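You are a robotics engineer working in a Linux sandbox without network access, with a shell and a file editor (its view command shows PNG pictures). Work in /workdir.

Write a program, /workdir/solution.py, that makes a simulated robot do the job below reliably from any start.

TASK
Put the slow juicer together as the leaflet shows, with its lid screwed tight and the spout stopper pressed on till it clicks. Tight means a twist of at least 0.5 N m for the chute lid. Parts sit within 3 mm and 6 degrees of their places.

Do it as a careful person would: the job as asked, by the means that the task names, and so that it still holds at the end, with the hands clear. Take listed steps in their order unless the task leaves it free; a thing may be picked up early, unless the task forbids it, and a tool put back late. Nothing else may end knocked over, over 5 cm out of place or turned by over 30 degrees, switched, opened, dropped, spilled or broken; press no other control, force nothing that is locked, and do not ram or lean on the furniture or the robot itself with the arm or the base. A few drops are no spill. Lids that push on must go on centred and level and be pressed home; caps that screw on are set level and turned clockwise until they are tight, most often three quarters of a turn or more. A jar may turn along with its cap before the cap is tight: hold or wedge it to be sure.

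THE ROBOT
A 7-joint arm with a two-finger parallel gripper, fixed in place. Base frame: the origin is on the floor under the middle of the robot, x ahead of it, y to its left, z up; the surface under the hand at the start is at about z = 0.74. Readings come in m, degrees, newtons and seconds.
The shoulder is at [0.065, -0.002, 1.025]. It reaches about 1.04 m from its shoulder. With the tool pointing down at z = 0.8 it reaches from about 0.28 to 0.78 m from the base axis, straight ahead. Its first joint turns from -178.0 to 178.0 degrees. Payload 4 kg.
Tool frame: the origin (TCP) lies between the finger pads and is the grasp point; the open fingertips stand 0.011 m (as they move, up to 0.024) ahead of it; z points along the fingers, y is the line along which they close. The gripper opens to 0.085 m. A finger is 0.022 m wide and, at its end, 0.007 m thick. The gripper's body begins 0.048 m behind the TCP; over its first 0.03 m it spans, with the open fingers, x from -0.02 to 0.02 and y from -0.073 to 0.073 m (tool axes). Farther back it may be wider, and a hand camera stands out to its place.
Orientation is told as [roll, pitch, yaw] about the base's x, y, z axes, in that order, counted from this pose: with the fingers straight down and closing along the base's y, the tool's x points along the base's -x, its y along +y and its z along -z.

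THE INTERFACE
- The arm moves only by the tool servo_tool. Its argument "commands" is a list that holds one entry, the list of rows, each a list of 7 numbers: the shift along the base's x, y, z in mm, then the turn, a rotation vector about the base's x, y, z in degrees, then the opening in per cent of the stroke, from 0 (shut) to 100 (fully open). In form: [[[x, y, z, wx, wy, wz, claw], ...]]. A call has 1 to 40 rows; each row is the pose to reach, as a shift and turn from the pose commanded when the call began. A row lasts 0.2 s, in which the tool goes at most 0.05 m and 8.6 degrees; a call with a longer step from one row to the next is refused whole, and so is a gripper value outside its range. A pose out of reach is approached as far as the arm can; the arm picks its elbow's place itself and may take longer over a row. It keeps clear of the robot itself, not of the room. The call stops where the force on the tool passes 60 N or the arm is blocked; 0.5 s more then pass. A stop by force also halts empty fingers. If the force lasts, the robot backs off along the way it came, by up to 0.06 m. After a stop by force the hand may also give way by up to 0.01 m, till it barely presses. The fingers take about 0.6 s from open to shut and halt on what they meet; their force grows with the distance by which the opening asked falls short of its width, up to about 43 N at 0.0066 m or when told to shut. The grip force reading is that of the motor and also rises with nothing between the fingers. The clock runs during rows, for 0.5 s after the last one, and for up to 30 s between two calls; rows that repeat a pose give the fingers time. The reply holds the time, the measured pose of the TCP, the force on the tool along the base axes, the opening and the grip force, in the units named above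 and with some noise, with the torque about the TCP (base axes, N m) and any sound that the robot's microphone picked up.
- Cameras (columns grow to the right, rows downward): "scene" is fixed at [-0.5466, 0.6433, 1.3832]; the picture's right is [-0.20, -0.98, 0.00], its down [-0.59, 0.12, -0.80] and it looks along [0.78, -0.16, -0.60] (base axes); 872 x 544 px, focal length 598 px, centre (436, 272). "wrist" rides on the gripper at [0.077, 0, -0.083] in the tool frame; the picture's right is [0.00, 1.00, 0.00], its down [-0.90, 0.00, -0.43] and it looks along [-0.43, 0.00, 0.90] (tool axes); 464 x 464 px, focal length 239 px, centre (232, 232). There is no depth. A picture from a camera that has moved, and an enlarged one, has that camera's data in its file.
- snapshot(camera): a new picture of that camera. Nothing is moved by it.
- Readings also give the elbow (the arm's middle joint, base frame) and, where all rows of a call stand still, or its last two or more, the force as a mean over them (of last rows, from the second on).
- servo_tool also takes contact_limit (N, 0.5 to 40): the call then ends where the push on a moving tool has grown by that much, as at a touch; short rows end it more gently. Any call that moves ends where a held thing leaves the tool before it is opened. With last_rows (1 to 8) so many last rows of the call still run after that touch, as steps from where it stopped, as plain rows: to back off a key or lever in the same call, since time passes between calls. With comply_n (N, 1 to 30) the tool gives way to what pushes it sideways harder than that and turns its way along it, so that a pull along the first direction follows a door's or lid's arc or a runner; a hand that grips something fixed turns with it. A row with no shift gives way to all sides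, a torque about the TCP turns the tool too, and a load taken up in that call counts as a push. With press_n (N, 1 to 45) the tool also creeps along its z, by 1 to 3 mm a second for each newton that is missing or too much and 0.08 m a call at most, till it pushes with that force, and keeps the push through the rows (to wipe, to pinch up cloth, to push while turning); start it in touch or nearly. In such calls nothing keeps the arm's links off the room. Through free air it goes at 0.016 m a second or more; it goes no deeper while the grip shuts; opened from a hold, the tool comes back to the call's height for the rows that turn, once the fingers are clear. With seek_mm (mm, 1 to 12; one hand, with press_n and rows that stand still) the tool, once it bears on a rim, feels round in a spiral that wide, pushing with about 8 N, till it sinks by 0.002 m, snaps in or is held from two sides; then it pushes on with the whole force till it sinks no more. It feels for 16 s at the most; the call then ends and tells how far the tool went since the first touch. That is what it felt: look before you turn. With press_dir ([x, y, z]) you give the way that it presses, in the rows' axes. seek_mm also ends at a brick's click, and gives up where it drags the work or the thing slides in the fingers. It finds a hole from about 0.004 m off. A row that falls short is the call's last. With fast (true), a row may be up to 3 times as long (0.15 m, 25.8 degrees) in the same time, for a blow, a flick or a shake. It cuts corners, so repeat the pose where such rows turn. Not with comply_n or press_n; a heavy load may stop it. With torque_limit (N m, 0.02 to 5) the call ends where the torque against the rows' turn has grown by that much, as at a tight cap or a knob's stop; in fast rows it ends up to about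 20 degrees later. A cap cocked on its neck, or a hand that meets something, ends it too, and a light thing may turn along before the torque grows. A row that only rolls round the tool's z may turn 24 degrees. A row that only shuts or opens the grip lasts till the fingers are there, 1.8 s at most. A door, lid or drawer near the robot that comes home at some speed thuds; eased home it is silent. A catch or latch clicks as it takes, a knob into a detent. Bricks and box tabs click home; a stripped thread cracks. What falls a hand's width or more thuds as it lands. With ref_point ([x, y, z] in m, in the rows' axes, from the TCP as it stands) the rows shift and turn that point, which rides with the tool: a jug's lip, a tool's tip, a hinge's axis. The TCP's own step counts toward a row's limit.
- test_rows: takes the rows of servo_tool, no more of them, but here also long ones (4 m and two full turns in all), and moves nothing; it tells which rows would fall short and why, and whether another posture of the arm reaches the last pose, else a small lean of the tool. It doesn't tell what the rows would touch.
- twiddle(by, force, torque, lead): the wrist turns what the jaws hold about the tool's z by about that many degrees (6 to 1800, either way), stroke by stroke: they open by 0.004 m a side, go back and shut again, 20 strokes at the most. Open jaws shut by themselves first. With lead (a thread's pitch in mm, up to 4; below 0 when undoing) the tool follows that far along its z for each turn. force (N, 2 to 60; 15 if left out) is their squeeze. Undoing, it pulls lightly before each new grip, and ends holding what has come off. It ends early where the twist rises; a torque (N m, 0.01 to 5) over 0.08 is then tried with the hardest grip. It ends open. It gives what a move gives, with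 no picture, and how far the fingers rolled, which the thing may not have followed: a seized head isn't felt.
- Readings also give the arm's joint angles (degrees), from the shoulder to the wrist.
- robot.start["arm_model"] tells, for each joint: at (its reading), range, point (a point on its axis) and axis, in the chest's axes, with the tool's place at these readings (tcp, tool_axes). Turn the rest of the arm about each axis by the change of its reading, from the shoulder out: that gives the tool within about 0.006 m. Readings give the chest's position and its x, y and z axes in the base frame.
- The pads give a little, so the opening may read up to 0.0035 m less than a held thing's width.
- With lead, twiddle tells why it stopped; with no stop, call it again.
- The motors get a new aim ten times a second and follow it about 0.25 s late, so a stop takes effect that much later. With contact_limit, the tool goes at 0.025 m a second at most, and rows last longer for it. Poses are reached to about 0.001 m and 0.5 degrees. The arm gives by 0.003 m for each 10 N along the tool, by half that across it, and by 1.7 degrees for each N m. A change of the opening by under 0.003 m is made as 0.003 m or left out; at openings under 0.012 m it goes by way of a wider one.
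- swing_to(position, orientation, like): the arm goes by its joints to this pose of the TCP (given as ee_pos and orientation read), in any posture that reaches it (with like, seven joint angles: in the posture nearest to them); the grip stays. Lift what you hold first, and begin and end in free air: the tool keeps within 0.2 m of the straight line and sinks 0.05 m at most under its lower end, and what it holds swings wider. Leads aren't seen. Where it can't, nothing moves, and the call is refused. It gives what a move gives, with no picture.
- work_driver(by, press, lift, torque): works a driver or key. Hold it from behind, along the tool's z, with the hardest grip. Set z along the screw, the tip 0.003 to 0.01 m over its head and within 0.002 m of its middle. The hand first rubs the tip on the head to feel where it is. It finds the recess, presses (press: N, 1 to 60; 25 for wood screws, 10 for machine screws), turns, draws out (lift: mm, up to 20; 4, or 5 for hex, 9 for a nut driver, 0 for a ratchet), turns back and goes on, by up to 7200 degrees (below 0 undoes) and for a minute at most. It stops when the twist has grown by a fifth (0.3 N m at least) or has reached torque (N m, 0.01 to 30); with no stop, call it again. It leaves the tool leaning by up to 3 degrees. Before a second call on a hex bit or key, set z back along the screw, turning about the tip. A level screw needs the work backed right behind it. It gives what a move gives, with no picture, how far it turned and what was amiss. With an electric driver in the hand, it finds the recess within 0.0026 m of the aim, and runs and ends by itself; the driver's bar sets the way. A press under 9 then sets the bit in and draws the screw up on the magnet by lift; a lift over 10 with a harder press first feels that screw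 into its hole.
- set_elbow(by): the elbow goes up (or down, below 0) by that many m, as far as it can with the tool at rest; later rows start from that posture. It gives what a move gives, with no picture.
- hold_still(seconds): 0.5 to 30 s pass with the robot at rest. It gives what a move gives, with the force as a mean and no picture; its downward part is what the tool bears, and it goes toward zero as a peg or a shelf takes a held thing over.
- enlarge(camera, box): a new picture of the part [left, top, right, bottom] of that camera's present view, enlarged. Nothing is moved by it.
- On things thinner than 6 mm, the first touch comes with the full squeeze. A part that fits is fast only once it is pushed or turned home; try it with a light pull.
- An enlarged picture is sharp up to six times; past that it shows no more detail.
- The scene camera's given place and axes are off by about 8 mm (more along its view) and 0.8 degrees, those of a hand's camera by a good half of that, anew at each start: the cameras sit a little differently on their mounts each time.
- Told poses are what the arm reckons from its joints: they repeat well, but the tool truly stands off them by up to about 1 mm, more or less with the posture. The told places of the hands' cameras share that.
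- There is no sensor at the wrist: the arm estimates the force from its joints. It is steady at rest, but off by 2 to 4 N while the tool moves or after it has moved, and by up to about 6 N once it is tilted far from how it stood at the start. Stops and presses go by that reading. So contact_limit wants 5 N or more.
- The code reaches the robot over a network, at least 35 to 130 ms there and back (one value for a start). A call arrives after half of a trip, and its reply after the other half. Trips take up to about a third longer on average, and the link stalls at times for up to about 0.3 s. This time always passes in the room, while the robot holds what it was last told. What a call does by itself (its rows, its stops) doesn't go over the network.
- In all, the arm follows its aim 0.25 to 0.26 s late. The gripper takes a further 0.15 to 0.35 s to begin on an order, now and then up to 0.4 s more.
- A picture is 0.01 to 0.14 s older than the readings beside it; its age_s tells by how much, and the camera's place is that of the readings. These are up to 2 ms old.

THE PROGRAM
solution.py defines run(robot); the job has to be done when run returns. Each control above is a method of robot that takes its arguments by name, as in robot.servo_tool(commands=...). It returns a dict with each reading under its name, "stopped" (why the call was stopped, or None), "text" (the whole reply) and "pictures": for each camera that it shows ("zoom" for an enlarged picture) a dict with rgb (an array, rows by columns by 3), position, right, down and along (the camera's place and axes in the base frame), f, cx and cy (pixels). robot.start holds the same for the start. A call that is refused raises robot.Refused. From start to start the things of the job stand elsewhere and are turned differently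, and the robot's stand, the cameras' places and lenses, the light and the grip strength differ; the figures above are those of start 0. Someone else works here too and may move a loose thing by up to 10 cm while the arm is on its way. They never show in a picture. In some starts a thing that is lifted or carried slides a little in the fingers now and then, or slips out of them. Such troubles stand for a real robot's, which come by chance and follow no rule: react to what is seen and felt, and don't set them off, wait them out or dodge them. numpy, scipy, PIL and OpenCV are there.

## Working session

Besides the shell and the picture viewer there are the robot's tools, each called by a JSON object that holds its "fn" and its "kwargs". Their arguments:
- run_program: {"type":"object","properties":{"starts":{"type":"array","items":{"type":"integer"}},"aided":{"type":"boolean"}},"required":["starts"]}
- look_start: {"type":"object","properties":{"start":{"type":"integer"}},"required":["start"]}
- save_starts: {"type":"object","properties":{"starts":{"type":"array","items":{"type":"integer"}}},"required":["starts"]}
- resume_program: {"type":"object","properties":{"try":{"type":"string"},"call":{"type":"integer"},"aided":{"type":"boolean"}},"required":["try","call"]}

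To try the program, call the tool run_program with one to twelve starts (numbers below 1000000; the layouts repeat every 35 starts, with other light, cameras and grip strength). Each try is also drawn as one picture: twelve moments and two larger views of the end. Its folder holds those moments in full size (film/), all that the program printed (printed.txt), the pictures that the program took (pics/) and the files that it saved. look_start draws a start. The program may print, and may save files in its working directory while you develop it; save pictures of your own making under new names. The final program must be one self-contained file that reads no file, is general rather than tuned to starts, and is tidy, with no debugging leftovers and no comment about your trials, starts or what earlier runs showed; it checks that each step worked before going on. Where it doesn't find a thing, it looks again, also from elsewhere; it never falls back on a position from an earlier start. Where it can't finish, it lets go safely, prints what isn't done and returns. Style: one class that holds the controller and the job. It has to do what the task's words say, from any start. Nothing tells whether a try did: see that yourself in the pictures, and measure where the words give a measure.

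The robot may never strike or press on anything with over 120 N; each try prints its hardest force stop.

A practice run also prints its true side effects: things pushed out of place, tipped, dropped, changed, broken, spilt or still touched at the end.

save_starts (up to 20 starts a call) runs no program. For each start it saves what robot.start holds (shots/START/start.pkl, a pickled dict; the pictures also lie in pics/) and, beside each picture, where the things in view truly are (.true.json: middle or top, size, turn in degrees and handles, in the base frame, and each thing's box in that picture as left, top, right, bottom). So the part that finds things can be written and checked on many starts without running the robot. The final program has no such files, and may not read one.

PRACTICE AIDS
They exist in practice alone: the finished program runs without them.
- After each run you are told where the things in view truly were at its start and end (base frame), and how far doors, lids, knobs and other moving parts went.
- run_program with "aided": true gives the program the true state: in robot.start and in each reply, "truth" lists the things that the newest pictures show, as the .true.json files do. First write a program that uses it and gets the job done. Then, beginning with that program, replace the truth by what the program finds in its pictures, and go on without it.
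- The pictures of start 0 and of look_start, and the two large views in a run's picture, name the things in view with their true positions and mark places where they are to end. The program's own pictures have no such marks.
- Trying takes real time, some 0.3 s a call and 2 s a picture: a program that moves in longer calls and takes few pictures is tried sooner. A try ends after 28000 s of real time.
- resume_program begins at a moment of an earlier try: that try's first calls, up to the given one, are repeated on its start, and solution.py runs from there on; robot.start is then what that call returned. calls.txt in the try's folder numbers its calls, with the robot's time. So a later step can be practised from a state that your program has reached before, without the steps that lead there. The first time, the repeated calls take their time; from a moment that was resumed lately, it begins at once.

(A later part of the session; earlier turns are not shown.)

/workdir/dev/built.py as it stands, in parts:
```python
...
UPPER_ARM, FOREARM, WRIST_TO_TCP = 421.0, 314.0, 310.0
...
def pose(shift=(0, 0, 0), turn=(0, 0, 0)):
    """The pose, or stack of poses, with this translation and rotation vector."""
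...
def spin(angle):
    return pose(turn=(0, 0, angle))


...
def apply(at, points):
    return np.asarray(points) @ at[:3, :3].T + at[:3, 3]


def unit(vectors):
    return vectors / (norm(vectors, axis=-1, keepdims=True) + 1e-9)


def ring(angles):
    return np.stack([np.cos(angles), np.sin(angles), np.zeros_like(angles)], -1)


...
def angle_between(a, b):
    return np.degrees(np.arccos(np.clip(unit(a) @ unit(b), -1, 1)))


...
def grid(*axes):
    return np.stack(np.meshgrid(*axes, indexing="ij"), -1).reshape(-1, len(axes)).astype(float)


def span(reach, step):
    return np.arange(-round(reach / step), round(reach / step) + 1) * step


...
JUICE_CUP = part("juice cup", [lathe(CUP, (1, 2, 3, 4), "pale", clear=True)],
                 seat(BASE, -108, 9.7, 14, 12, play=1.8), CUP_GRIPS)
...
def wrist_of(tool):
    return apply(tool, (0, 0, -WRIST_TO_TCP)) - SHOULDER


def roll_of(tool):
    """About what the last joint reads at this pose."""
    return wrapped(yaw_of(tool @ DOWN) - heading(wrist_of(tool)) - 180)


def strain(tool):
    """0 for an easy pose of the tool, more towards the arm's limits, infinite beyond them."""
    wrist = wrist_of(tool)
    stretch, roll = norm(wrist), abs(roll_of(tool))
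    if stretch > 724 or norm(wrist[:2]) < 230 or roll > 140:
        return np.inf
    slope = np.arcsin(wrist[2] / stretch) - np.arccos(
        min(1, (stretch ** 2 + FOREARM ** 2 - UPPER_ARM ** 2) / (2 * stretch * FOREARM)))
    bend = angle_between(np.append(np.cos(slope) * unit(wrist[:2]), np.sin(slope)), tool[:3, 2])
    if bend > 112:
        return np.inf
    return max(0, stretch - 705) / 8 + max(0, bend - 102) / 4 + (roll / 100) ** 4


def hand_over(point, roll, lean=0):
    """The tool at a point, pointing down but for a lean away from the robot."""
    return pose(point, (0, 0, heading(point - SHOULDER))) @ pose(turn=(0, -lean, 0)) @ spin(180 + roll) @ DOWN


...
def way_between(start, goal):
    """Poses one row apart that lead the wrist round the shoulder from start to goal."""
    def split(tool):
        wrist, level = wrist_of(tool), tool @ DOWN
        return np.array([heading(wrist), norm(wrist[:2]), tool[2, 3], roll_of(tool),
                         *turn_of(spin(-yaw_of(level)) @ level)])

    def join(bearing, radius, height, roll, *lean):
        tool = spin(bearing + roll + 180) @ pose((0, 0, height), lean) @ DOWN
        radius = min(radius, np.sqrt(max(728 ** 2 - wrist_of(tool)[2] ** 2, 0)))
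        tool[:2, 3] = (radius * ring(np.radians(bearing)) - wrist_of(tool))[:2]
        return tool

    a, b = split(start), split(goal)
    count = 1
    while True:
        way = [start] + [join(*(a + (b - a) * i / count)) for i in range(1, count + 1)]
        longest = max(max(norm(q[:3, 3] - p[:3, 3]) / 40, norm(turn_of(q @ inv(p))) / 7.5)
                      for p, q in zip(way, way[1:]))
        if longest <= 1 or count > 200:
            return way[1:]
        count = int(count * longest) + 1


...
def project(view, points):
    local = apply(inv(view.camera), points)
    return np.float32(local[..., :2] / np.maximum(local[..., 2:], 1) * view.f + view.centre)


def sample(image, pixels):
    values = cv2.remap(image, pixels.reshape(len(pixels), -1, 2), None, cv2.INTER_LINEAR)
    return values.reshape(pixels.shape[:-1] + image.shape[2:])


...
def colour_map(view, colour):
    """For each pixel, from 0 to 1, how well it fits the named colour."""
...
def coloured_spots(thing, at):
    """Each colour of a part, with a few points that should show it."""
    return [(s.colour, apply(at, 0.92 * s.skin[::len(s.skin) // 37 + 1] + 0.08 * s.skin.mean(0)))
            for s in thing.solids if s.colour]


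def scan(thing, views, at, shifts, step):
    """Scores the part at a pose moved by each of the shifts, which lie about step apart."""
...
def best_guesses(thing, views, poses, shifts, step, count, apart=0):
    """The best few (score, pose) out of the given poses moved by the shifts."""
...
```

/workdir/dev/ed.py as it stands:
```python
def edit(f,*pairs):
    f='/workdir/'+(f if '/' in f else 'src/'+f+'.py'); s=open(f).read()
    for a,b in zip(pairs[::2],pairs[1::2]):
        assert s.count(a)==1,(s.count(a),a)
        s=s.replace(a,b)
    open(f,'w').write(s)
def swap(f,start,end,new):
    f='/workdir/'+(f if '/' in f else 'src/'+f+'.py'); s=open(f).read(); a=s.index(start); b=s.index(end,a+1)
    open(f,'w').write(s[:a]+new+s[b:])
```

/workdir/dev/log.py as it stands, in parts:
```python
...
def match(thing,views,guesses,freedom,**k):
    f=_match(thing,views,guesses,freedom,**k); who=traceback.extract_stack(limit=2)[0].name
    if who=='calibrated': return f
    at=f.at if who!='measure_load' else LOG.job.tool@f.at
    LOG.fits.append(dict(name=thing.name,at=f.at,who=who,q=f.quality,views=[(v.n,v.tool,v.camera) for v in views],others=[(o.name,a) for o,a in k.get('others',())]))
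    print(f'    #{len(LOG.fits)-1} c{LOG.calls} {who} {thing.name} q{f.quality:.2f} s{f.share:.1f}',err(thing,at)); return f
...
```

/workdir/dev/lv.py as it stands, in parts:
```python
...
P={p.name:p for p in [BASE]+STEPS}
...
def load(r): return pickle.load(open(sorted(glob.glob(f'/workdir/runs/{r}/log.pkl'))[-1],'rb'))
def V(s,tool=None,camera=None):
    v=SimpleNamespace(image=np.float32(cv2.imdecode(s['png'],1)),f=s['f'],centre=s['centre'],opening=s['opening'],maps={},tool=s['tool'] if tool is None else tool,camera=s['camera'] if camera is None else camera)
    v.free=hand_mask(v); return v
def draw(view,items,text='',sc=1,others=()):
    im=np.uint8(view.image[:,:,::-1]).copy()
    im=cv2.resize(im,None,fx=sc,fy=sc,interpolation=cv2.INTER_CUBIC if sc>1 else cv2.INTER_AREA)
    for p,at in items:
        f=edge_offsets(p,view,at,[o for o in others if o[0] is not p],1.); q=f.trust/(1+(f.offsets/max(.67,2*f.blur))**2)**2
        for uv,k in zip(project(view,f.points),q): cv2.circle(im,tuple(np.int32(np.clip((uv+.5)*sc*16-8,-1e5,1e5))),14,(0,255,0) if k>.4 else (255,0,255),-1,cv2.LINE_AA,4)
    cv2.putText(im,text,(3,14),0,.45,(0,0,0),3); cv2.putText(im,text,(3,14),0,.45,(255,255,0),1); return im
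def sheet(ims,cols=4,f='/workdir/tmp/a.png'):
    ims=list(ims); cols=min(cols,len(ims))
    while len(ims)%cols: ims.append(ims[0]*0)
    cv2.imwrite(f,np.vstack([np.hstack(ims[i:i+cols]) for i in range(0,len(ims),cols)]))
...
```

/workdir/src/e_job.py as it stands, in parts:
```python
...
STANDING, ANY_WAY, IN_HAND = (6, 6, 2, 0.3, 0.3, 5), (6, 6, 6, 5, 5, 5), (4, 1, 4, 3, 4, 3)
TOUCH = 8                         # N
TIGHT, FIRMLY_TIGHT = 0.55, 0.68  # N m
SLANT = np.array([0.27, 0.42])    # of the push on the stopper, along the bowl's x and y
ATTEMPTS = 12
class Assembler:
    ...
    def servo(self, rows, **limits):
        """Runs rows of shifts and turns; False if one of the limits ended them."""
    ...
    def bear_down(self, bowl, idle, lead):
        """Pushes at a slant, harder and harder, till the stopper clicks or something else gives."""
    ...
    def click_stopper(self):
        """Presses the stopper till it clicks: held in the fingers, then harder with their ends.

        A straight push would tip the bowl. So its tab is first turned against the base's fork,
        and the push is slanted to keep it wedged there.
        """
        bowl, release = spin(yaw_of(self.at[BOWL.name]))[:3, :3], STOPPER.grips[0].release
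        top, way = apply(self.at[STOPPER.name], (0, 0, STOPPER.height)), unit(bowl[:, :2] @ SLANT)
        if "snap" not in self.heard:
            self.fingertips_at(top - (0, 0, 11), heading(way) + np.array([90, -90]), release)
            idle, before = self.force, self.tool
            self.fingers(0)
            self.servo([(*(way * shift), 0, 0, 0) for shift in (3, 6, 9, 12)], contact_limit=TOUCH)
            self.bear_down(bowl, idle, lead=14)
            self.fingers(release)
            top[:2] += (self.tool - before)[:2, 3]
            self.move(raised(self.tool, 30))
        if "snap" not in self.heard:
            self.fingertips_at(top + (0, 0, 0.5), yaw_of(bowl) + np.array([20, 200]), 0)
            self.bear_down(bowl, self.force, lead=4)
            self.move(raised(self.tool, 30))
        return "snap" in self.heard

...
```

```bash
cd /workdir && cat src/d_sight.py; cat dev/log.py dev/x4.py dev/lv.py dev/sum.sh dev/build.sh dev/ed.py
```

```text
# ---------------------------------------------------------------- what a model looks like

def outline(solid, eye, spacing):
    """Points and tangents of the edges of a solid as seen from eye, hidden ones included."""
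    points, tangents, lines = [np.zeros((0, 3))], [np.zeros((0, 3))], []
    if solid.faces is None:
        for r, z in solid.circles:
            angles = np.linspace(0, 2 * np.pi, max(20, int(2 * np.pi * r / spacing)), endpoint=False)
            points.append(solid.centre + r * ring(angles) + (0, 0, z))
            tangents.append(ring(angles + np.pi / 2))
        x, y, z = eye - solid.centre
        for (r0, z0), (r1, z1) in zip(solid.profile, solid.profile[1:]):
            if solid.sides and z1 > z0 + 5:
                grazing = (r0 + (r1 - r0) * (z - z0) / (z1 - z0)) / (np.hypot(x, y) + 1e-9)
                if abs(grazing) < 0.9:
                    for out in ring(np.arctan2(y, x) + np.arccos(grazing) * np.array([-1, 1])):
                        lines.append(solid.centre + [r0 * out + (0, 0, z0), r1 * out + (0, 0, z1)])
    else:
        rays = solid.corners - eye
        axes = np.linalg.svd(rays.mean(0)[None])[2]
        hull = cv2.convexHull(np.float32(rays @ axes[1:].T / (rays @ axes[:1].T)), returnPoints=False)
        lines = zip(solid.corners[hull[:, 0]], solid.corners[np.roll(hull[:, 0], 1)])
    for a, b in lines:
        count = int(norm(b - a) / spacing + 0.7)
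        points.append(a + np.outer(np.arange(count) + 0.5, b - a) / max(count, 1))
        tangents.append(np.tile(unit(b - a), (count, 1)))
    return np.vstack(points), np.vstack(tangents)


def hidden(solids, points, eye, or_veiled=False):
    """Which of the points the opaque solids hide from eye, or the clear ones veil."""
    rays = unit(eye - points)
    result = np.zeros(len(points), bool)
    for solid in solids:
        if solid.faces is not None:
            slope = rays @ solid.faces[:, :3].T + 1e-12
            meet = -(points @ solid.faces[:, :3].T + solid.faces[:, 3] + 0.3) / slope
            result |= np.where(slope < 0, meet, 0).max(1) < np.where(slope > 0, meet, np.inf).min(1)
        elif or_veiled or not solid.clear:
            (r0, z0), (r1, z1) = solid.profile[:-1].T, solid.profile[1:].T + [[0], [0.01]]
            (x, y, z), (u, v, w) = (points - solid.centre).T[..., None], rays.T[..., None]
            flare = (r1 - r0) / (z1 - z0)
            radius = r0 + flare * (z - z0)
            a, b = u * u + v * v - (flare * w) ** 2 + 1e-12, x * u + y * v - radius * flare * w
            square = b * b - a * (x * x + y * y - radius * radius)
            for sign in (-1, 1):
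                meet = (sign * np.sqrt(np.maximum(square, 0)) - b) / a
                along = (z + meet * w - z0) / (z1 - z0)
                result |= ((square > 0) & (meet > 1) & (along > 0) & (along < 1)).any(1)
    return result


def visible_edges(thing, at, eye):
    """The edge points and tangents of a part at a pose that it does not hide itself."""
    eye = apply(inv(at), eye)
    points, tangents = map(np.vstack, zip(*[outline(s, eye, thing.radius / 11) for s in thing.solids]))
    seen = ~hidden(thing.solids, points, eye)
    return apply(at, points[seen]), tangents[seen] @ at[:3, :3].T


def hand_mask(view):
    """1 where the hand camera's picture is free of the fingers, else 0."""
    half, tip = view.opening / 2, tip_ahead(view.opening)
    mask = np.ones(view.image.shape[:2], np.uint8)
    pieces = [(12, [(half - 0.7, tip + 1), (half + 8, tip + 1), (half + 15, tip - 10),
                    (half + 15, tip - 50), (half - 0.7, tip - 50)]),
              (20, [(half - 1, tip - 39), (half + 14, tip - 36), (half + 33, tip - 45), (73, -75),
                    (60, -95), (4, -80)]),
              (20, [(0, -65), (20, -65), (60, -90), (0, -90)]), (38, [(0, -78), (40, -78), (40, -85), (0, -85)])]
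    for depth, corners in pieces:
        for side in (-1, 1):
            points = [(x, side * y, z) for y, z in corners for x in (-depth, depth)]
            pixels = np.clip(project(view, apply(view.tool, points)), -3e4, 3e4)
            cv2.fillConvexPoly(mask, cv2.convexHull(pixels.astype(np.int32)), 0)
    return mask.astype(np.float32)


# ---------------------------------------------------------------- what a picture shows

def camera_of(picture):
    """The pose that a picture tells of its camera."""
    axes = Rotation.from_matrix(np.transpose([picture[k] for k in ("right", "down", "along")]))
    return pose(1000 * np.array(picture["position"]), axes.as_rotvec(degrees=True))


def view_of(picture, **more):
    image = cv2.GaussianBlur(np.float32(picture["rgb"]), (0, 0), 0.7)
    return SimpleNamespace(image=image, free=np.ones_like(image[..., 0]), maps={}, camera=camera_of(picture),
                           f=picture["f"], centre=(picture["cx"] - 0.5, picture["cy"] - 0.5), **more)


def mounted(view, mount):
    """Sets up a view of the hand camera for this pose of the camera on the tool."""
    view.camera, view.maps = view.tool @ mount, {}
    view.free = hand_mask(view)
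    return view


def project(view, points):
    local = apply(inv(view.camera), points)
    return np.float32(local[..., :2] / np.maximum(local[..., 2:], 1) * view.f + view.centre)


def sample(image, pixels):
    values = cv2.remap(image, pixels.reshape(len(pixels), -1, 2), None, cv2.INTER_LINEAR)
    return values.reshape(pixels.shape[:-1] + image.shape[2:])


def ramp(value, zero, one):
    return np.clip((value - zero) / (one - zero), 0, 1)


def colour_map(view, colour):
    """For each pixel, from 0 to 1, how well it fits the named colour."""
    if colour not in view.maps:
        hue, saturation, value = cv2.split(cv2.cvtColor(view.image / 255, cv2.COLOR_RGB2HSV))
        middle, half, saturations, values = COLOURS[colour]
        view.maps[colour] = np.float32(
            ramp(abs(wrapped(hue - middle)), half + 5, half) * view.free
            * ramp(saturation, *saturations) * ramp(value / np.percentile(value, 85), *values))
    return view.maps[colour]


def edge_maps(view, slack):
    """For 12 directions: is there such an edge within slack pixels, more than usual thereabouts?"""
    if slack not in view.maps:
        dx, dy = (cv2.Scharr(view.image, -1, *order) / 32 for order in ((1, 0), (0, 1)))
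        xx, xy, yy = (cv2.GaussianBlur(p.mean(2), (0, 0), 0.6) for p in (dx * dx, dx * dy, dy * dy))
        energy, across = xx + yy, np.degrees(np.arctan2(2 * xy, xx - yy))
        crest = ramp(energy / (cv2.GaussianBlur(energy, (0, 0), 2) + 1e-6), 0.6, 1.1)
        strength = crest * energy / (energy + 0.5 + 4 * np.percentile(energy, 35)) * view.free
        disc = cv2.getStructuringElement(cv2.MORPH_ELLIPSE, (2 * slack + 1,) * 2)
        maps = [cv2.dilate(np.float32(strength * np.exp(-(wrapped(across - 30 * k - 180) / 32) ** 2)), disc)
                for k in range(12)]
        maps = [(m - cv2.blur(m, (8 * slack + 13,) * 2)) * view.free for m in maps]
        view.maps[slack] = np.pad(np.array(maps)[:, 1:-1, 1:-1], ((0, 0), (1, 1), (1, 1)))
    return view.maps[slack]


def coloured_spots(thing, at):
    """Each colour of a part, with a few points that should show it."""
    return [(s.colour, apply(at, 0.92 * s.skin[::len(s.skin) // 37 + 1] + 0.08 * s.skin.mean(0)))
            for s in thing.solids if s.colour]


def scan(thing, views, at, shifts, step):
    """Scores the part at a pose moved by each of the shifts, which lie about step apart."""
    edges, colours, room = np.zeros((3, len(shifts)))
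    for view in views:
        height, width = view.free.shape
        middle = apply(at, thing.middle)
        if (abs(project(view, middle) - width / 2) > 0.65 * width).any():
            continue
        lens = np.array([[view.f, 0, view.centre[0] + 0.5], [0, view.f, view.centre[1] + 0.5], [0, 0, 1]])
        lens = lens @ inv(view.camera)[:3]
        moves = np.float32(lens[:, :3] @ shifts.T)[:, None]

        def pixels(points):
            u, v, w = np.float32(apply(lens, points).T)[..., None] + moves
            return (np.int32(np.clip(v / w, 0, height - 1)) * width + np.int32(np.clip(u / w, 0, width - 1)))

        points, tangents = visible_edges(thing, at, view.camera[:3, 3])
        points, tangents = points[::len(points) // 150 + 1], tangents[::len(points) // 150 + 1]
        direction = np.int32(np.round(heading((project(view, points + tangents) - project(view, points)).T) / 15))
        maps = edge_maps(view, int(np.clip(0.55 * step * view.f / apply(lens, middle)[2] + 0.4, 1, 9)))
        edges += maps.take(pixels(points) + direction[:, None] % 12 * width * height).mean(0)
        for colour, spots in coloured_spots(thing, at):
            where = pixels(spots)
            colours += colour_map(view, colour).take(where).mean(0)
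            room += view.free.take(where).mean(0)
    return edges * (colours + 0.02) / (room + 0.02)


def edge_offsets(thing, view, at, others, reach):
    """Looks across each edge of the model, up to reach mm, for the edge in the picture.

    Gives the points, the directions looked along, the offsets found and the trust in them.
    """
    eye = view.camera[:3, 3]
    points, tangents = visible_edges(thing, at, eye)
    seen = sample(view.free, project(view, points)) > 0.99
    for other, where in others:
        seen &= ~hidden(other.solids, apply(inv(where), points), apply(inv(where), eye))
    seen[0] = True
    points, tangents = points[seen], tangents[seen]
    normals = unit(np.cross(points - eye, tangents))
    pixel = max(norm(points.mean(0) - eye) / view.f, 0.12)
    reach = max(reach, 2 * pixel)
    steps = span(reach + 2 * pixel, pixel / 2)
    strip = (points[:, None, None] + steps[:, None, None] * normals[:, None, None]
             + span(3 * pixel, 1.5 * pixel)[:, None] * tangents[:, None, None])
    strip = sample(view.image, project(view, strip))
    slope = norm((strip[:, 4:] - strip[:, :-4]).mean(2), axis=2)
    skew = norm(strip[:, 3:-3, -1] - strip[:, 3:-3, 0], axis=2)
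    before, here, after = slope[:, :-2], slope[:, 1:-1], slope[:, 2:]
    offsets = steps[3:-3] + pixel / 4 * (after - before) / np.maximum(2 * here - before - after, 1e-6)
    doubt = 12 + 0.1 * here.max(1)[:, None] ** 2 + 0.7 * skew ** 2
    trust = (here > before) * (here >= after) * here ** 2 / (here ** 2 + doubt)
    best = np.arange(len(points)), np.argmax(trust * np.exp(-(steps[3:-3] / reach) ** 2), 1)
    return SimpleNamespace(points=points, normals=normals, trust=trust[best], share=seen.mean(),
                           offsets=np.clip(offsets[best], -reach, reach), blur=np.hypot(0.25, 0.5 * pixel))


def refine(thing, views, at, freedom, others=(), reach=3.0, prior=None, mount_freedom=(1e-3,) * 6):
    """Pulls a pose onto the edges in the views by robust least squares.

    freedom tells how far it may stray from the prior along and about the base's axes, and
    mount_freedom the same of the camera on the tool. The result holds the pose, the camera's
    correction, the share of the part that is in sight and the quality of the match (0 to 1).
    """
    prior, nudge = at if prior is None else prior, np.eye(4)
    stiffness = np.diag(1 / np.square([*freedom, *mount_freedom]))
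    for window in np.append(np.geomspace(reach, 1.0, 7), [1.0, 1.0]):
        middle = apply(at, thing.middle)
        strayed = np.concatenate([middle - apply(prior, thing.middle), turn_of(at @ inv(prior)),
                                  nudge[:3, 3], turn_of(nudge)])
        matrix, pull, fits, shares = stiffness.copy(), -stiffness @ strayed, [], []
        for view in views:
            view = SimpleNamespace(**{**vars(view), "camera": view.camera @ nudge})
            found = edge_offsets(thing, view, at, others, window)
            normals, eye, axes = found.normals, view.camera[:3, 3], view.camera[:3, :3]
            rows = np.hstack([normals, np.radians(np.cross(found.points - middle, normals)),
                              -normals @ axes, np.radians(np.cross(eye - found.points, normals)) @ axes])
            fits.append(found.trust / (1 + (found.offsets / max(window / 1.5, 2 * found.blur)) ** 2) ** 2)
            weights = fits[-1] / found.blur ** 2 / 10
            matrix += rows.T * weights @ rows
            pull += rows.T @ (weights * found.offsets)
            shares.append(found.share)
        step = np.linalg.solve(matrix, pull)
        at = pose(middle + step[:3], step[3:6]) @ pose(-middle) @ at
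        nudge = nudge @ pose(step[6:9], step[9:])
    colours = room = 0.02
    for view in views:
        for colour, spots in coloured_spots(thing, at):
            seen = np.ones(len(spots), bool)
            for other, where in others:
                seen &= ~hidden(other.solids, apply(inv(where), spots), apply(inv(where), view.camera[:3, 3]), True)
            colours += np.mean(seen * sample(colour_map(view, colour), project(view, spots)))
            room += np.mean(seen * sample(view.free, project(view, spots)))
    fits = np.concatenate(fits)
    quality = fits.sum() / (len(fits) + 5) * ramp(colours / room, 0.1, 0.5) * ramp(max(shares), 0, 0.25)
    return SimpleNamespace(at=at, nudge=nudge, share=max(shares), quality=quality,
                           evidence=quality * len(fits) ** 0.2)


def best_guesses(thing, views, poses, shifts, step, count, apart=0):
    """The best few (score, pose) out of the given poses moved by the shifts."""
    ranked, best = [], []
    for at in poses:
        scores = scan(thing, views, at, shifts, step)
        for _ in range(count):
            top = scores.argmax()
            ranked.append((scores[top], pose(shifts[top]) @ at))
            scores[norm(shifts - shifts[top], axis=1) < max(apart, 2.5 * step)] = -np.inf
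    for score, at in sorted(ranked, key=lambda entry: -entry[0]):
        if len(best) < count and all(norm(apply(at - other, thing.middle)) >= apart for _, other in best):
            best.append((score, at))
    return best


def sweep(thing, views, poses, shifts, step, count, apart=0):
    """Like best_guesses, where a keyed part may be turned any way about its axis."""
    if not thing.keyed:
        return best_guesses(thing, views, poses, shifts, step, count, apart)
    body = part(thing.name, [s for s in thing.solids if s.faces is None and not s.centre.any()])
    turned = [best_guesses(thing, views, [at @ spin(yaw) for yaw in range(0, 360, 5)], np.zeros((1, 3)), step + 2, 1)[0]
              for _, at in best_guesses(body, views, poses, shifts, step, count + 2, apart)]
    return sorted(turned, key=lambda entry: -entry[0])[:count]


def match(thing, views, guesses, freedom, **more):
    """The best fit from the guesses; where the part may tilt, it is rocked out of false fits."""
    def best_of(poses):
        return max((refine(thing, views, at, freedom, **more) for at in poses), key=lambda fit: fit.evidence)

    best = best_of(at for _, at in guesses)
    if max(freedom[3:5]) > 1:
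        best = best_of([best.at] + [best.at @ swung(np.eye(4), (0, 0, z), 3 * axis) for z in (0, thing.height)
                                    for axis in ring(np.radians(np.arange(0, 360, 60)))])
    return best


def red_patch(view):
    """Where the largest red patch in a view lies that could be the base, or None."""
    red = cv2.morphologyEx(np.uint8(colour_map(view, "red") > 0.5), cv2.MORPH_OPEN, np.ones((7, 7)))
    _, _, sizes, middles = cv2.connectedComponentsWithStats(red)
    for index in np.argsort(-sizes[1:, cv2.CC_STAT_AREA]) + 1:
        ray = view.camera[:3, :3] @ np.append((middles[index] - view.centre) / view.f, 1)
        depth = (TABLE + 85 - view.camera[2, 3]) / min(ray[2], -0.01)
        point = view.camera[:3, 3] + depth * ray
        if 3500 < sizes[index, cv2.CC_STAT_AREA] * (depth / view.f) ** 2 < 45000 and in_reach(point):
            return point
    return None


def calibrated(views, rough, mount):
    """Fits the base and the camera's place on the tool to views taken from several sides.

    The camera's error turns with the hand while the base stays, which tells the two apart.
    """
    rows, seen = [], []
    for view in views:
        shifts = grid(span(39, 3), span(39, 3), span(24, 4)) @ view.camera[:3, :3].T
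        fit = match(CROWN, [view], best_guesses(CROWN, [view], [rough], shifts, 3, 3), (20, 20, 20, 0.1, 0.1, 0.1))
        rows.append(fit.quality ** 2 * np.hstack([np.eye(3)[:, :2], -view.camera[:3, :3]]))
        seen.append(fit.quality ** 2 * (fit.at[:3, 3] - (0, 0, TABLE)))
    x, y, *error = np.linalg.lstsq(np.vstack(rows), np.concatenate(seen), rcond=None)[0]
    return pose((x, y, TABLE)), mount @ pose(error)




# ======== development logging
import pickle, time, traceback
np.set_printoptions(precision=1, suppress=True, linewidth=200)
TN={'base':'juicer base','bowl':'juicer bowl','auger':'pressing auger','hopper':'feed hopper','pusher':'fruit pusher'}
LOG=SimpleNamespace(truth={},clock=0,shots=[],job=None,fits=[],last=None)
class Spy:
    def __init__(s,r): 
        s.r=r; s.start=r.start; s.Refused=r.Refused; s.note(r.start); LOG.calls=0
        if 'wrist' not in (r.start.get('pictures') or {}) or 'ee_pos' not in r.start: s.start={**s.hold_still(seconds=.5),'pictures':{**s.snapshot(camera='wrist')['pictures'],**s.snapshot(camera='scene')['pictures']}}
    def note(s,r):
        for t in r.get('truth') or []:
            o=LOG.truth.get(t['name']); j=LOG.job
            if o and j and norm(np.subtract(o['centre'],t['centre']))>.005 and TN.get(j.current,j.current)!=t['name']: print('   TRUE MOVE',t['name'],1e3*np.subtract(t['centre'],o['centre']),t['tilt'],t['yaw']-o['yaw'])
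            LOG.truth[t['name']]=t
        LOG.clock=r.get('clock',LOG.clock)
        if 'joint angles' in r: LOG.last=r
        if r.get('heard'): print('   heard',r['heard'],LOG.clock)
        if r.get('stopped') and 'asked' not in r['stopped']: print('   STOP',r['stopped'],LOG.clock,1e3*np.array(r['ee_pos']),r['joint angles'])
        return r
    def __getattr__(s,n): LOG.calls+=1; return lambda **k: s.note(getattr(s.r,n)(**k))
def err(p,at):
    t=LOG.truth.get(TN.get(p.name,p.name))
    c=apply(at,(0,{'bowl':-7,'base':-2}.get(p.name,0),p.height/2))
    if not t: return f'at {c} t{tilt_of(at):.0f}'
    return f"e{c-1e3*np.array(t['centre'])} t{tilt_of(at):.0f}/{t['tilt']}"+(f" y{wrapped(yaw_of(at)-t['yaw']):.0f}" if p.keyed else '')
_match=match
def match(thing,views,guesses,freedom,**k):
    f=_match(thing,views,guesses,freedom,**k); who=traceback.extract_stack(limit=2)[0].name
    if who=='calibrated': return f
    at=f.at if who!='measure_load' else LOG.job.tool@f.at
    LOG.fits.append(dict(name=thing.name,at=f.at,who=who,q=f.quality,views=[(v.n,v.tool,v.camera) for v in views],others=[(o.name,a) for o,a in k.get('others',())]))
    print(f'    #{len(LOG.fits)-1} c{LOG.calls} {who} {thing.name} q{f.quality:.2f} s{f.share:.1f}',err(thing,at)); return f
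_refine=refine
def refine(thing,views,at,*a,**k):
    f=_refine(thing,views,at,*a,**k); who=traceback.extract_stack(limit=2)[0].name
    if who=='watch_base': print(f'    p{views[0].n} {who} q{f.quality:.2f} s{f.share:.1f}',(f.at-at)[:3,3])
    return f
class Dev(Assembler):
    current=None
    def picture(s,*a):
        v=super().picture(*a); v.n=len(LOG.shots); LOG.shots.append(dict(png=cv2.imencode('.jpg',np.uint8(v.image+.5),[cv2.IMWRITE_JPEG_QUALITY,96])[1],f=v.f,centre=v.centre,tool=v.tool,camera=v.camera,opening=v.opening,truth=dict(LOG.truth),at=dict(s.at),who=[f.name for f in traceback.extract_stack(limit=3)[:2]])); return v
    def plan(s,thing,**k):
        t=time.process_time(); p=super().plan(thing,**k)
        if p: a,b=s.at[thing.name]@p.hold,p.goal@p.hold; print(f'  plan {thing.name} cost {p.cost:.1f} z{p.grip.z} lean {tilt_of(p.hold@DOWN):.0f} tool {tilt_of(a@DOWN):.0f}/{tilt_of(b@DOWN):.0f} roll {roll_of(a):.0f}/{roll_of(b):.0f} seat {p.on_seat} tilt {tilt_of(p.goal):.0f} {time.process_time()-t:.1f}s')
        else: print('  NO PLAN',thing.name)
        return p
    def lower(s,*a):
        f=super().lower(*a); print(f'  lowered {s.load.thing.name} {f-s.load.thing.seat.z:.1f} F{s.force}'); return f
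    def seated(s,thing,**k):
        r=super().seated(thing,**k); off=inv(s.seat_of(thing))@s.at[thing.name]
        if norm(off[:3,3])<80: print('  seated',thing.name,r,apply(off,thing.middle)-thing.middle,f't{tilt_of(off):.1f}',k or '')
        return r
    def travel(s,goal):
        try: super().travel(goal)
        except InterruptedError as e:
            if 'short' in str(e): print('   SHORT',(s.tool-goal)[:3,3],turn_of(s.tool@inv(goal)),LOG.last['joint angles'],'strain %.1f stretch %.0f roll %.0f'%(strain(goal),norm(wrist_of(goal)),roll_of(goal)))
            raise
    def fit(s,thing):
        s.current=thing.name; print(thing.name.upper(),LOG.clock); super().fit(thing)
    def search(s,thing,last):
        print('  SEARCH',thing.name,last,LOG.clock); super().search(thing,last)
    def servo(s,rows,**k):
        r=super().servo(rows,**k); who=traceback.extract_stack(limit=2)[0].name
        if who=='bear_down': B=s.at['bowl']; print('     click',apply(inv(B)@s.tool,(0,0,tip_ahead(0))),'F',s.force@B[:3,:3],[LOG.truth[k]['tilt'] for k in('juicer bowl','spout stopper','juicer base') if k in LOG.truth])
        if who in('screw_lid','press_seal'): print(f'     {who} z{s.tool[2,3]-740:.1f} roll {roll_of(s.tool):.0f} F{s.force} T{s.twist:.2f}',[LOG.truth[k]['tilt'] for k in('juicer bowl','spout stopper','juicer base') if k in LOG.truth])
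        return r
def report():
    T=LOG.truth
    if not T: return
    g=lambda p:T[TN.get(p.name,p.name)]
    def fr(p): t=g(p); return pose((*np.array(t['centre'][:2])*1e3,0),(0,0,t['yaw']))@pose((0,{'base':2,'bowl':7}.get(p.name,0),0))
    o=[];bad=[]
    for p in STEPS:
        t=g(p); d=norm((fr(p)[:3,3]-apply(fr(p.seat.host),(p.seat.x,0,0)))[:2]); z=t['foot_top_z'][0]*1e3-740-p.seat.z
        o.append(f"{p.name.split()[-1][:4]} {d:.1f}/{z:.0f}/{t['tilt']}")
        if np.hypot(d,z)>3.2 or t['tilt']>5: bad.append(p.name)
    print('TRUE',*o,'| BAD' if bad else '| OK',*bad)
def run(robot,job=None):
    LOG.job=j=Dev(Spy(robot))
    try: (job or Dev.run)(j)
    except Exception: print('CRASH',traceback.format_exc())
    finally:
        if LOG.truth: j.robot.snapshot(camera='scene'); j.robot.snapshot(camera='wrist')
        report(); print('END',LOG.clock,len(LOG.shots),'%.0f'%time.process_time()); pickle.dump((LOG.shots,LOG.fits,j.mount),open('log.pkl','wb')); print('\n'*3+' '*3000)
def restore(j,r,n,done):
    S,F,j.mount=pickle.load(open(f'/workdir/runs/{r}/log.pkl','rb')); j.at=dict(S[F[n]['views'][-1][0]]['at']); j.at[F[n]['name']]=F[n]['at']; j.done=[p.name for p in STEPS[:done]]; j.opening=j.width
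    j.told_mount=pickle.load(open('/workdir/dev/told.pkl','rb')) if 0 else j.told_mount
    j.robot.snapshot(camera='wrist')
_run=run; _servo=Dev.servo
def servo(s,rows,**k):
    who=traceback.extract_stack(limit=2)[0].name
    n=s.load.thing.name if s.load else None
    if n in s.drops:
        if s.drops[n]<len(rows):
            i=max(0,int(s.drops.pop(n))); rows=list(rows); rows=(rows+rows[-1:]*5)[:i+5]; c=100*(s.width+9)/STROKE
            s.read(s.robot.servo_tool(commands=[[[*map(float,r),c*(q>=i)] for q,r in enumerate(rows)][:40]],**k))
            s.read(s.robot.servo_tool(commands=[[[0]*7]*2])); s.robot.hold_still(seconds=2); s.robot.snapshot(camera='scene'); t=LOG.truth.get(TN.get(n,n))
            print('  DROP',n,'from',s.tool[:3,3],'w',s.width,t and (t['centre'],t['tilt'],apply(inv(s.at['base']),1e3*np.array(t['centre'])))); raise InterruptedError(f'the {n} slipped')
        s.drops[n]-=len(rows)+2.5
    r=Assembler.servo(s,rows,**k)
    if who=='bear_down': B=s.at['bowl']; print('     click',apply(inv(B)@s.tool,(0,0,tip_ahead(0))),'F',s.force@B[:3,:3],[LOG.truth[k]['tilt'] for k in('juicer bowl','spout stopper','juicer base') if k in LOG.truth])
    return r
Dev.servo=servo
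def job(j):
    rng=np.random.default_rng(int(abs(j.tool[:3,3]).sum()*1000+j.lens.image.sum())+SEED)
    j.drops={STEPS[i].name:rng.uniform(4,45) for i in rng.choice(POOL,NDROP,replace=False)}; print('DROPS',j.drops)
    j.run()
def run(robot): _run(robot,job)
SEED,NDROP,POOL=0,3,list(range(12))
# viewer of log.pkl: lv.py run item...   item: N (fit number) or pN[:name] (picture number)
import pickle,glob,sys,time
exec(compile(''.join(open(f).read() for f in sorted(glob.glob('/workdir/src/[a-e]_*.py'))),'built','exec'))
np.set_printoptions(precision=2,suppress=True,linewidth=200)
P={p.name:p for p in [BASE]+STEPS}
TN={'base':'juicer base','bowl':'juicer bowl','auger':'pressing auger','hopper':'feed hopper','pusher':'fruit pusher'}
def load(r): return pickle.load(open(sorted(glob.glob(f'/workdir/runs/{r}/log.pkl'))[-1],'rb'))
def V(s,tool=None,camera=None):
    v=SimpleNamespace(image=np.float32(cv2.imdecode(s['png'],1)),f=s['f'],centre=s['centre'],opening=s['opening'],maps={},tool=s['tool'] if tool is None else tool,camera=s['camera'] if camera is None else camera)
    v.free=hand_mask(v); return v
def draw(view,items,text='',sc=1,others=()):
    im=np.uint8(view.image[:,:,::-1]).copy()
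    im=cv2.resize(im,None,fx=sc,fy=sc,interpolation=cv2.INTER_CUBIC if sc>1 else cv2.INTER_AREA)
    for p,at in items:
        f=edge_offsets(p,view,at,[o for o in others if o[0] is not p],1.); q=f.trust/(1+(f.offsets/max(.67,2*f.blur))**2)**2
        for uv,k in zip(project(view,f.points),q): cv2.circle(im,tuple(np.int32(np.clip((uv+.5)*sc*16-8,-1e5,1e5))),14,(0,255,0) if k>.4 else (255,0,255),-1,cv2.LINE_AA,4)
    cv2.putText(im,text,(3,14),0,.45,(0,0,0),3); cv2.putText(im,text,(3,14),0,.45,(255,255,0),1); return im
def sheet(ims,cols=4,f='/workdir/tmp/a.png'):
    ims=list(ims); cols=min(cols,len(ims))
    while len(ims)%cols: ims.append(ims[0]*0)
    cv2.imwrite(f,np.vstack([np.hstack(ims[i:i+cols]) for i in range(0,len(ims),cols)]))
if __name__=='__main__':
    ims=[]
    for a in sys.argv[1:]:
        if '_' in a: S,F,m=load(a); continue
        if a[0]=='p' or a[-1]=='+':
            k=int(a[1:]) if a[0]=='p' else F[int(a.rstrip('+'))]['views'][-1][0]+a.count('+'); s=S[k]; it=[(P[n],x) for n,x in s['at'].items()]
            ims.append(draw(V(s),it,f"p{k} {s['who']}",others=it))
        else:
            f=F[int(a)]
            for n,t,c in f['views'][:4]: ims.append(draw(V(S[n],t,c),[(P[f['name']],f['at'])],f"#{a} p{n} {f['who']} {f['name']} {f['q']:.2f}",others=[(P[n],x) for n,x in f['others']]))
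    sheet(ims)
#!/bin/bash
for d in /workdir/runs/$1; do echo "== $(basename $d)"; grep -E "^(TRUE|END|Stopped|Trying|While|CRASH)| STOP |SEARCH|SHORT|DROP|NO PLAN|TRUE MOVE|heard (thud|crack)|Error|seat False" $d/printed.txt | cut -c1-${2:-230} | uniq -c | sed 's/^ *1 //' | head -${3:-22}; done
#!/bin/bash
# build.sh final|log
cd /workdir; cat src/[a-e]_*.py > dev/built.py
if [ "$1" = final ]; then cp dev/built.py solution.py; else cat dev/built.py dev/log.py > solution.py; [ -n "$2" ] && cat dev/$2.py >> solution.py; fi
python3 -m py_compile solution.py && wc -l solution.py
def edit(f,*pairs):
    f='/workdir/'+(f if '/' in f else 'src/'+f+'.py'); s=open(f).read()
    for a,b in zip(pairs[::2],pairs[1::2]):
        assert s.count(a)==1,(s.count(a),a)
        s=s.replace(a,b)
    open(f,'w').write(s)
def swap(f,start,end,new):
    f='/workdir/'+(f if '/' in f else 'src/'+f+'.py'); s=open(f).read(); a=s.index(start); b=s.index(end,a+1)
    open(f,'w').write(s[:a]+new+s[b:])
```

```bash
cd /workdir && dev/sum.sh '031_start[03]' 200 14
```

```text
== 031_start0
DROPS {'wiper cage': 11.41351190892549, 'hopper': 36.2348022571747, 'pusher': 18.380503488897634}
   TRUE MOVE juicer base [ 2. -5. -3.] 0 0.0
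   TRUE MOVE foam sieve [ 2. -5. -2.] 0 0.0
   TRUE MOVE juicer bowl [ 5. -9. -2.] 0 0.0
   heard thud 316.9
  DROP wiper cage from [ 433.3  380.6 1034.1] w 0.0 ([0.496, 0.211, 0.773], 0, array([  92.9, -391.1,   33.2]))
Trying again: the wiper cage slipped.
  SEARCH wiper cage [396.6 411.7 959.8] 333.2
   heard thud 576.7
  DROP pusher from [ 290.9  468.7 1158.1] w 0.0 ([0.287, 0.616, 0.764], 84, array([92.8, 64.6, 24. ]))
Trying again: the pusher slipped.
  SEARCH pusher [ 291.8  469.  1056. ] 593.6
   SHORT [ -9.  -38.3 156.3] [-2.3 -4.6 55.2] [60.7, 32.2, 0.9, 27.7, 4.2, 117.5, 1.0] strain 0.1 stretch 655 roll -56
Trying again: the arm fell short.
== 031_start3
DROPS {'pusher': 17.57207358074796, 'shaft seal': 41.29053017996028, 'juice cup': 8.257514548813237}
   heard thud 53.7
  DROP juice cup from [  22.2  683.  1127.9] w 0.0 ([0.014, 0.743, 0.786], 0, array([ 175.4, -350.9,   45.9]))
Trying again: the juice cup slipped.
  SEARCH juice cup [  21.8  683.3 1049.2] 84.7
   TRUE MOVE juicer base [-2.  4. -3.] 0 0.0
   TRUE MOVE foam sieve [-3.  5. -2.] 0 0.0
   TRUE MOVE juicer bowl [-4.  8. -2.] 0 0.0
   STOP stopped in row 5: the held thing left the tool; the commanded pose is now the measured one 534.1 [587.7 374.6 964.3] [28.4, 54.3, -24.4, 38.5, 20.0, 89.9, -10.1]
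Trying again: the chute lid slipped.
  SEARCH chute lid [586.8 374.4 893. ] 547.2
   heard thud 685.0
  DROP pusher from [ 361.7  490.3 1157.8] w 0.0 ([0.554, 0.34, 0.768], 84, array([-108.4,  260.2,   28.1]))
Trying again: the pusher slipped.
```

```bash
cd /workdir && for d in runs/0*; do if ! grep -q "^DROPS" $d/printed.txt 2>/dev/null; then grep -H -E "slipped|left the tool|has moved|SEARCH" $d/printed.txt | cut -c1-190 | head -3; fi; done; grep -H "left the tool" runs/031*/printed.txt | cut -c1-200; ls runs | wc -l
```

```text
runs/014_start2/printed.txt:   STOP 54.9 stopped in row 5: the held thing left the tool; the commanded pose is now the measured one [-17.3 638.6 977.8]
runs/014_start6/printed.txt:   STOP 89.9 stopped in row 4: the held thing left the tool; the commanded pose is now the measured one [334.4 281.6 916. ]
runs/014_start6/printed.txt:   STOP 245.2 stopped in row 14: the held thing left the tool; the commanded pose is now the measured one [ 449.1  -14.7 1025.3]
runs/022_start0/printed.txt:Trying again: the juice cup has moved.
runs/022_start0/printed.txt:Trying again: the base has moved.
runs/022_start0/printed.txt:Trying again: the base has moved.
runs/023_start2/printed.txt:Trying again: the juice cup has moved.
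runs/026_start2/printed.txt:Trying again: the bowl has moved.
runs/026_start4/printed.txt:   STOP stopped in row 1: the held thing left the tool; the commanded pose is now the measured one 132.0 [280.2 417.5 873.5] [45.2, 34.9, -25.7, 96.5, 18.4, 51.8,
runs/026_start4/printed.txt:Trying again: the foam sieve slipped.
runs/030_start0/printed.txt:  SEARCH spout stopper [156.1 480.4 903.7] 270.7
runs/030_start0/printed.txt:  SEARCH spout stopper [155.8 479.6 900.8] 417.4
runs/030_start0/printed.txt:Trying again: the hopper has moved.
runs/030_start11/printed.txt:Trying again: the base has moved.
runs/030_start12/printed.txt:Trying again: the base has moved.
runs/030_start13/printed.txt:Trying again: the base has moved.
runs/030_start13/printed.txt:Trying again: the base has moved.
runs/030_start15/printed.txt:  SEARCH spout stopper [530.3   8.1 889.8] 342.0
runs/030_start15/printed.txt:Trying again: the spout stopper has moved.
runs/030_start17/printed.txt:Trying again: the base has moved.
runs/030_start17/printed.txt:Trying again: the base has moved.
runs/030_start18/printed.txt:Trying again: the juice cup has moved.
runs/030_start18/printed.txt:  SEARCH juice cup [-23.9 777.5 744.5] 54.0
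runs/030_start8/printed.txt:Trying again: the base has moved.
runs/030_start8/printed.txt:   STOP stopped in row 4: the held thing left the tool; the commanded pose is now the measured one 464.0 [424.4 126.7 950.6] [32.2, 16.5, 16.8, 106.3, -5.5, 57.8,
runs/030_start8/printed.txt:Trying again: the auger slipped.
runs/031_start3/printed.txt:   STOP stopped in row 5: the held thing left the tool; the commanded pose is now the measured one 534.1 [587.7 374.6 964.3] [28.4, 54.3, -24.4, 38.5, 20.0, 89.9, -10.1]
63
```

```bash
cd /workdir && PYTHONPATH=dev python3 - <<'E'
from ed import *
swap('c_arm','def strain(tool):','def hand_over','''def bend_of(tool):
    """About how far the hand is bent off the forearm at this pose."""
    wrist = wrist_of(tool)
    stretch = norm(wrist)
    slope = np.arcsin(wrist[2] / stretch) - np.arccos(
        min(1, (stretch ** 2 + FOREARM ** 2 - UPPER_ARM ** 2) / (2 * stretch * FOREARM)))
    return angle_between(np.append(np.cos(slope) * unit(wrist[:2]), np.sin(slope)), tool[:3, 2])


def strain(tool):
    """0 for an easy pose of the tool, more towards the arm's limits, infinite beyond them."""
    wrist = wrist_of(tool)
    stretch, roll = norm(wrist), abs(roll_of(tool))
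    if stretch > 724 or norm(wrist[:2]) < 230 or roll > 140:
        return np.inf
    bend = bend_of(tool)
    return np.inf if bend > 112 else max(0, stretch - 705) / 8 + max(0, bend - 102) / 4 + (roll / 100) ** 4


''')
edit('c_arm','''        radius = min(radius, np.sqrt(max(728 ** 2 - wrist_of(tool)[2] ** 2, 0)))
        tool[:2, 3] = (radius * ring(np.radians(bearing)) - wrist_of(tool))[:2]
        return tool
''','''        for nearer in range(0, 300, 5):
            tool[:2, 3] += ((radius - nearer) * ring(np.radians(bearing)) - wrist_of(tool))[:2]
            if norm(wrist_of(tool)) < 728 and bend_of(tool) < 114:
                break
        return tool
''','''"""Poses one row apart that lead the wrist round the shoulder from start to goal."""''','''"""Poses one row apart that lead the wrist round the shoulder, within its reach, from start to goal."""''')
edit('e_job','SLANT = np.array([0.27, 0.42]) ','SLANT = np.array([0.38, 0.30]) ',
'''            self.servo([(*(way * shift), 0, 0, 0) for shift in (3, 6, 9, 12)], contact_limit=TOUCH)
            self.bear_down(bowl, idle, lead=14)
''','''            self.bear_down(bowl, idle, lead=8)
''')
E
cat dev/x3.py; cat dev/click.sh; dev/click.sh '031_*' | head -60
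```

```text
_run=run
def job(j):
    restore(j,'026_start2',48,4); j.current='bowl'; self=j
    bowl = spin(yaw_of(self.at[BOWL.name]))[:3, :3]
    def tell(t): print(t,apply(inv(j.at['bowl'])@j.tool,(0,0,tip_ahead(j.width))),j.force@bowl,[(LOG.truth[k]['yaw'],LOG.truth[k]['tilt']) for k in('juicer bowl','spout stopper','juicer base')],apply(inv(j.at['bowl']),1e3*np.array(LOG.truth['spout stopper']['centre'])))
    top = apply(self.at[STOPPER.name], (0, 0, 18)); way=bowl@unit(np.array([.5,.86,0]))
    self.fingertips_over(top-(0,0,17), heading(way) + np.array([90, -90]),opening=33); tell('at')
    self.fingers(0); tell('shut')
    self.servo([(*(way*i),0,0,0) for i in (3,6,9)],contact_limit=6); tell('pushed')
    t=self.tool; self.move(t); tell('relaxed')
    self.fingers(33); tell('open'); top[:2]=t[:2,3]; self.move(raised(self.tool,30))
    self.fingertips_over(top+bowl[:,0], yaw_of(bowl) + np.array([0, 180])); tell('over')
    idle, moved = self.force, np.zeros(3)
    def click_stopper():
        nonlocal moved
        for _ in range(24):
            force, tips = (self.force - idle) @ bowl, apply(self.tool, (0, 0, tip_ahead(0)))
            if "snap" in self.heard or norm(self.force) > 42 or tips[2] < top[2] - 6: break
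            aside = np.clip(0.7 * (np.array([.22,.38]) * (force[2] + 3) + force[:2]), 0, 3)*(force[2]>1.5)
            step = bowl @ (*aside, -2.2)
            moved += step
            self.servo([(*step, 0, 0, 0)])
    click_stopper()
    self.servo([(*(-moved * share), 0, 0, 0) for share in (0.25, 0.5, 0.75, 1)]); tell('end')
    self.move(raised(self.tool, 40))
def run(robot): _run(robot,job)
#!/bin/bash
for d in /workdir/runs/$1; do echo "== $(basename $d)"; awk '/  click /{a[n++]=$0;next} /snap/{s=" SNAP";next} /TRUE MOVE/{next} {if(n){print n, a[n-2] s; n=0; s=""}}' $d/printed.txt | head -4; done
== 031_start0
8      click [-87.4  13.   40.8] F [-12.1 -12.3  29.9] [4, 1, 4] SNAP
== 031_start13
7      click [-85.9   7.7  41.1] F [ -7.1 -13.1  20. ] [2, 1, 2] SNAP
== 031_start15
6      click [-86.    9.8  40.4] F [ -6.5 -10.1  15.7] [2, 2, 2] SNAP
== 031_start16
6      click [-86.8   3.9  40.8] F [-7.2 -9.6 13. ] [0, 2, 0] SNAP
== 031_start17
7      click [-88.6   9.5  41.8] F [-10.8 -10.6  20.5] [3, 1, 3] SNAP
== 031_start19
== 031_start2
== 031_start3
11      click [-86.1  12.9  39. ] F [-12.1 -11.9  22.7] [4, 3, 4] SNAP
```

```bash
cd /workdir && PYTHONPATH=dev python3 - <<'E'
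from lv import *
for r in ('031_start2','031_start19'):
    S,F,m=load(r)
    for i,s in enumerate(S[28:44],28): print(r,i,s['who'],round(s['f']),end=' | ')
    print(); print(S[36]['truth']['juice cup'])
E
```

```text
Traceback (most recent call last):
  File "<stdin>", line 1, in <module>
  File "/workdir/dev/lv.py", line 3, in <module>
    exec(compile(''.join(open(f).read() for f in sorted(glob.glob('/workdir/src/[a-e]_*.py'))),'built','exec'))
    ~~~~^^^^^^^^^^^^^^^^^^^^^^^^^^^^^^^^^^^^^^^^^^^^^^^^^^^^^^^^^^^^^^^^^^^^^^^^^^^^^^^^^^^^^^^^^^^^^^^^^^^^^^^
  File "built", line 9, in <module>
    v=SimpleNamespace(image=np.float32(cv2.imdecode(s['png'],1)),f=s['f'],centre=s['centre'],opening=s['opening'],maps={},tool=s['tool'] if tool is None else tool,camera=s['camera'] if camera is None else camera)
    ^^^^^^
ModuleNotFoundError: No module named 'cv2'
```

```bash
cd /workdir && cat > dev/py <<'E'
#!/bin/bash
PYTHONPATH=/workdir/dev:$PYTHONPATH exec python3 "$@"
E
chmod +x dev/py; nproc; dev/py - <<'E'
from lv import *
for r in ('031_start2','031_start19'):
    S,F,m=load(r)
    for i,s in enumerate(S[28:50],28): print(i,s['who'][-1][:6],round(s['f']),end=' | ')
    print(); print(S[36]['truth']['juice cup'])
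E
```

```text
2
28 watch_ 239 | 29 close_ 539 | 30 watch_ 239 | 31 close_ 668 | 32 close_ 677 | 33 search 239 | 34 close_ 1423 | 35 search 239 | 36 close_ 1290 | 37 close_ 668 | 38 close_ 677 | 39 close_ 677 | 40 close_ 677 | 41 close_ 668 | 42 close_ 677 | 43 close_ 668 | 44 close_ 677 | 45 close_ 677 | 46 close_ 677 | 47 search 239 | 48 search 239 | 49 close_ 677 | 
{'name': 'juice cup', 'centre': [0.376, 0.325, 0.771], 'size': [0.063, 0.063, 0.085], 'yaw': 133.0, 'tilt': 89, 'foot_top_z': [0.732, 0.81]}
28 watch_ 239 | 29 close_ 462 | 30 watch_ 239 | 31 close_ 1009 | 32 close_ 668 | 33 close_ 677 | 34 search 239 | 35 search 239 | 36 close_ 677 | 37 close_ 668 | 38 close_ 677 | 39 close_ 668 | 40 close_ 677 | 41 close_ 668 | 42 search 239 | 43 close_ 1156 | 44 search 239 | 45 close_ 1261 | 46 close_ 1261 | 47 close_ 668 | 48 close_ 677 | 49 close_ 668 | 
{'name': 'juice cup', 'centre': [0.476, 0.058, 0.892], 'size': [0.063, 0.063, 0.085], 'yaw': 133.0, 'tilt': 88, 'foot_top_z': [0.846, 0.938]}
```

```bash
cd /workdir && cat > dev/s1.py <<'E'
from lv import *
ims=[]
for r,ps in (('031_start2',(33,35)),('031_start2',(47,48)),('031_start19',(34,35)),('031_start19',(42,44))):
    S,F,m=load(r); t=S[ps[1]]['truth']['juice cup']; c=1e3*np.array(t['centre']); th=JUICE_CUP
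    views=[V(S[p]) for p in ps]; others=[(P[n],a) for n,a in S[ps[1]]['at'].items() if n!=th.name]
    poses=[pose(c)@spin(y)@pose(turn=(0,t['tilt'],0))@pose(-th.middle) for y in range(0,360,5)]
    g=best_guesses(th,views,poses,grid(span(2,2),span(2,2),span(2,2)),3,3)
    f=match(th,views,g,ANY_WAY,others=others)
    print(r,ps,c,t['tilt'],'q %.2f'%f.quality,apply(f.at,th.middle)-c,'scan8 %.3f scan5 %.3f'%(scan(th,views,f.at,np.zeros((1,3)),8)[0],scan(th,views,f.at,np.zeros((1,3)),5)[0]))
    for v in views:
        print('   col',[np.mean(sample(colour_map(v,c_),project(v,s))) for c_,s in coloured_spots(th,f.at)])
        u=np.int32(project(v,c)); u=np.clip(u,50,414)
        for it in ([],[(th,f.at)]):
            im=draw(v,it,sc=3,others=others); ims.append(im[3*u[1]-150:3*u[1]+150,3*u[0]-150:3*u[0]+150])
sheet(ims)
E
dev/py dev/s1.py
```

```text
031_start2 (33, 35) [376. 325. 771.] 89 q 0.31 [-0.79 -1.9  -3.15] scan8 0.474 scan5 0.432
   col [np.float32(1.0)]
   col [np.float32(0.9839527)]
031_start2 (47, 48) [376. 325. 771.] 89 q 0.50 [ 0.16 -3.85  4.17] scan8 0.139 scan5 0.156
   col [np.float32(0.0)]
   col [np.float32(0.44594595)]
031_start19 (34, 35) [476.  58. 892.] 88 q 0.29 [-1.35 -0.53 -0.95] scan8 0.428 scan5 0.420
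   col [np.float32(0.972973)]
   col [np.float32(1.0)]
031_start19 (42, 44) [478.  56. 891.] 85 q 0.29 [-0.52 -0.34 -0.25] scan8 0.457 scan5 0.410
   col [np.float32(1.0)]
   col [np.float32(1.0)]
```

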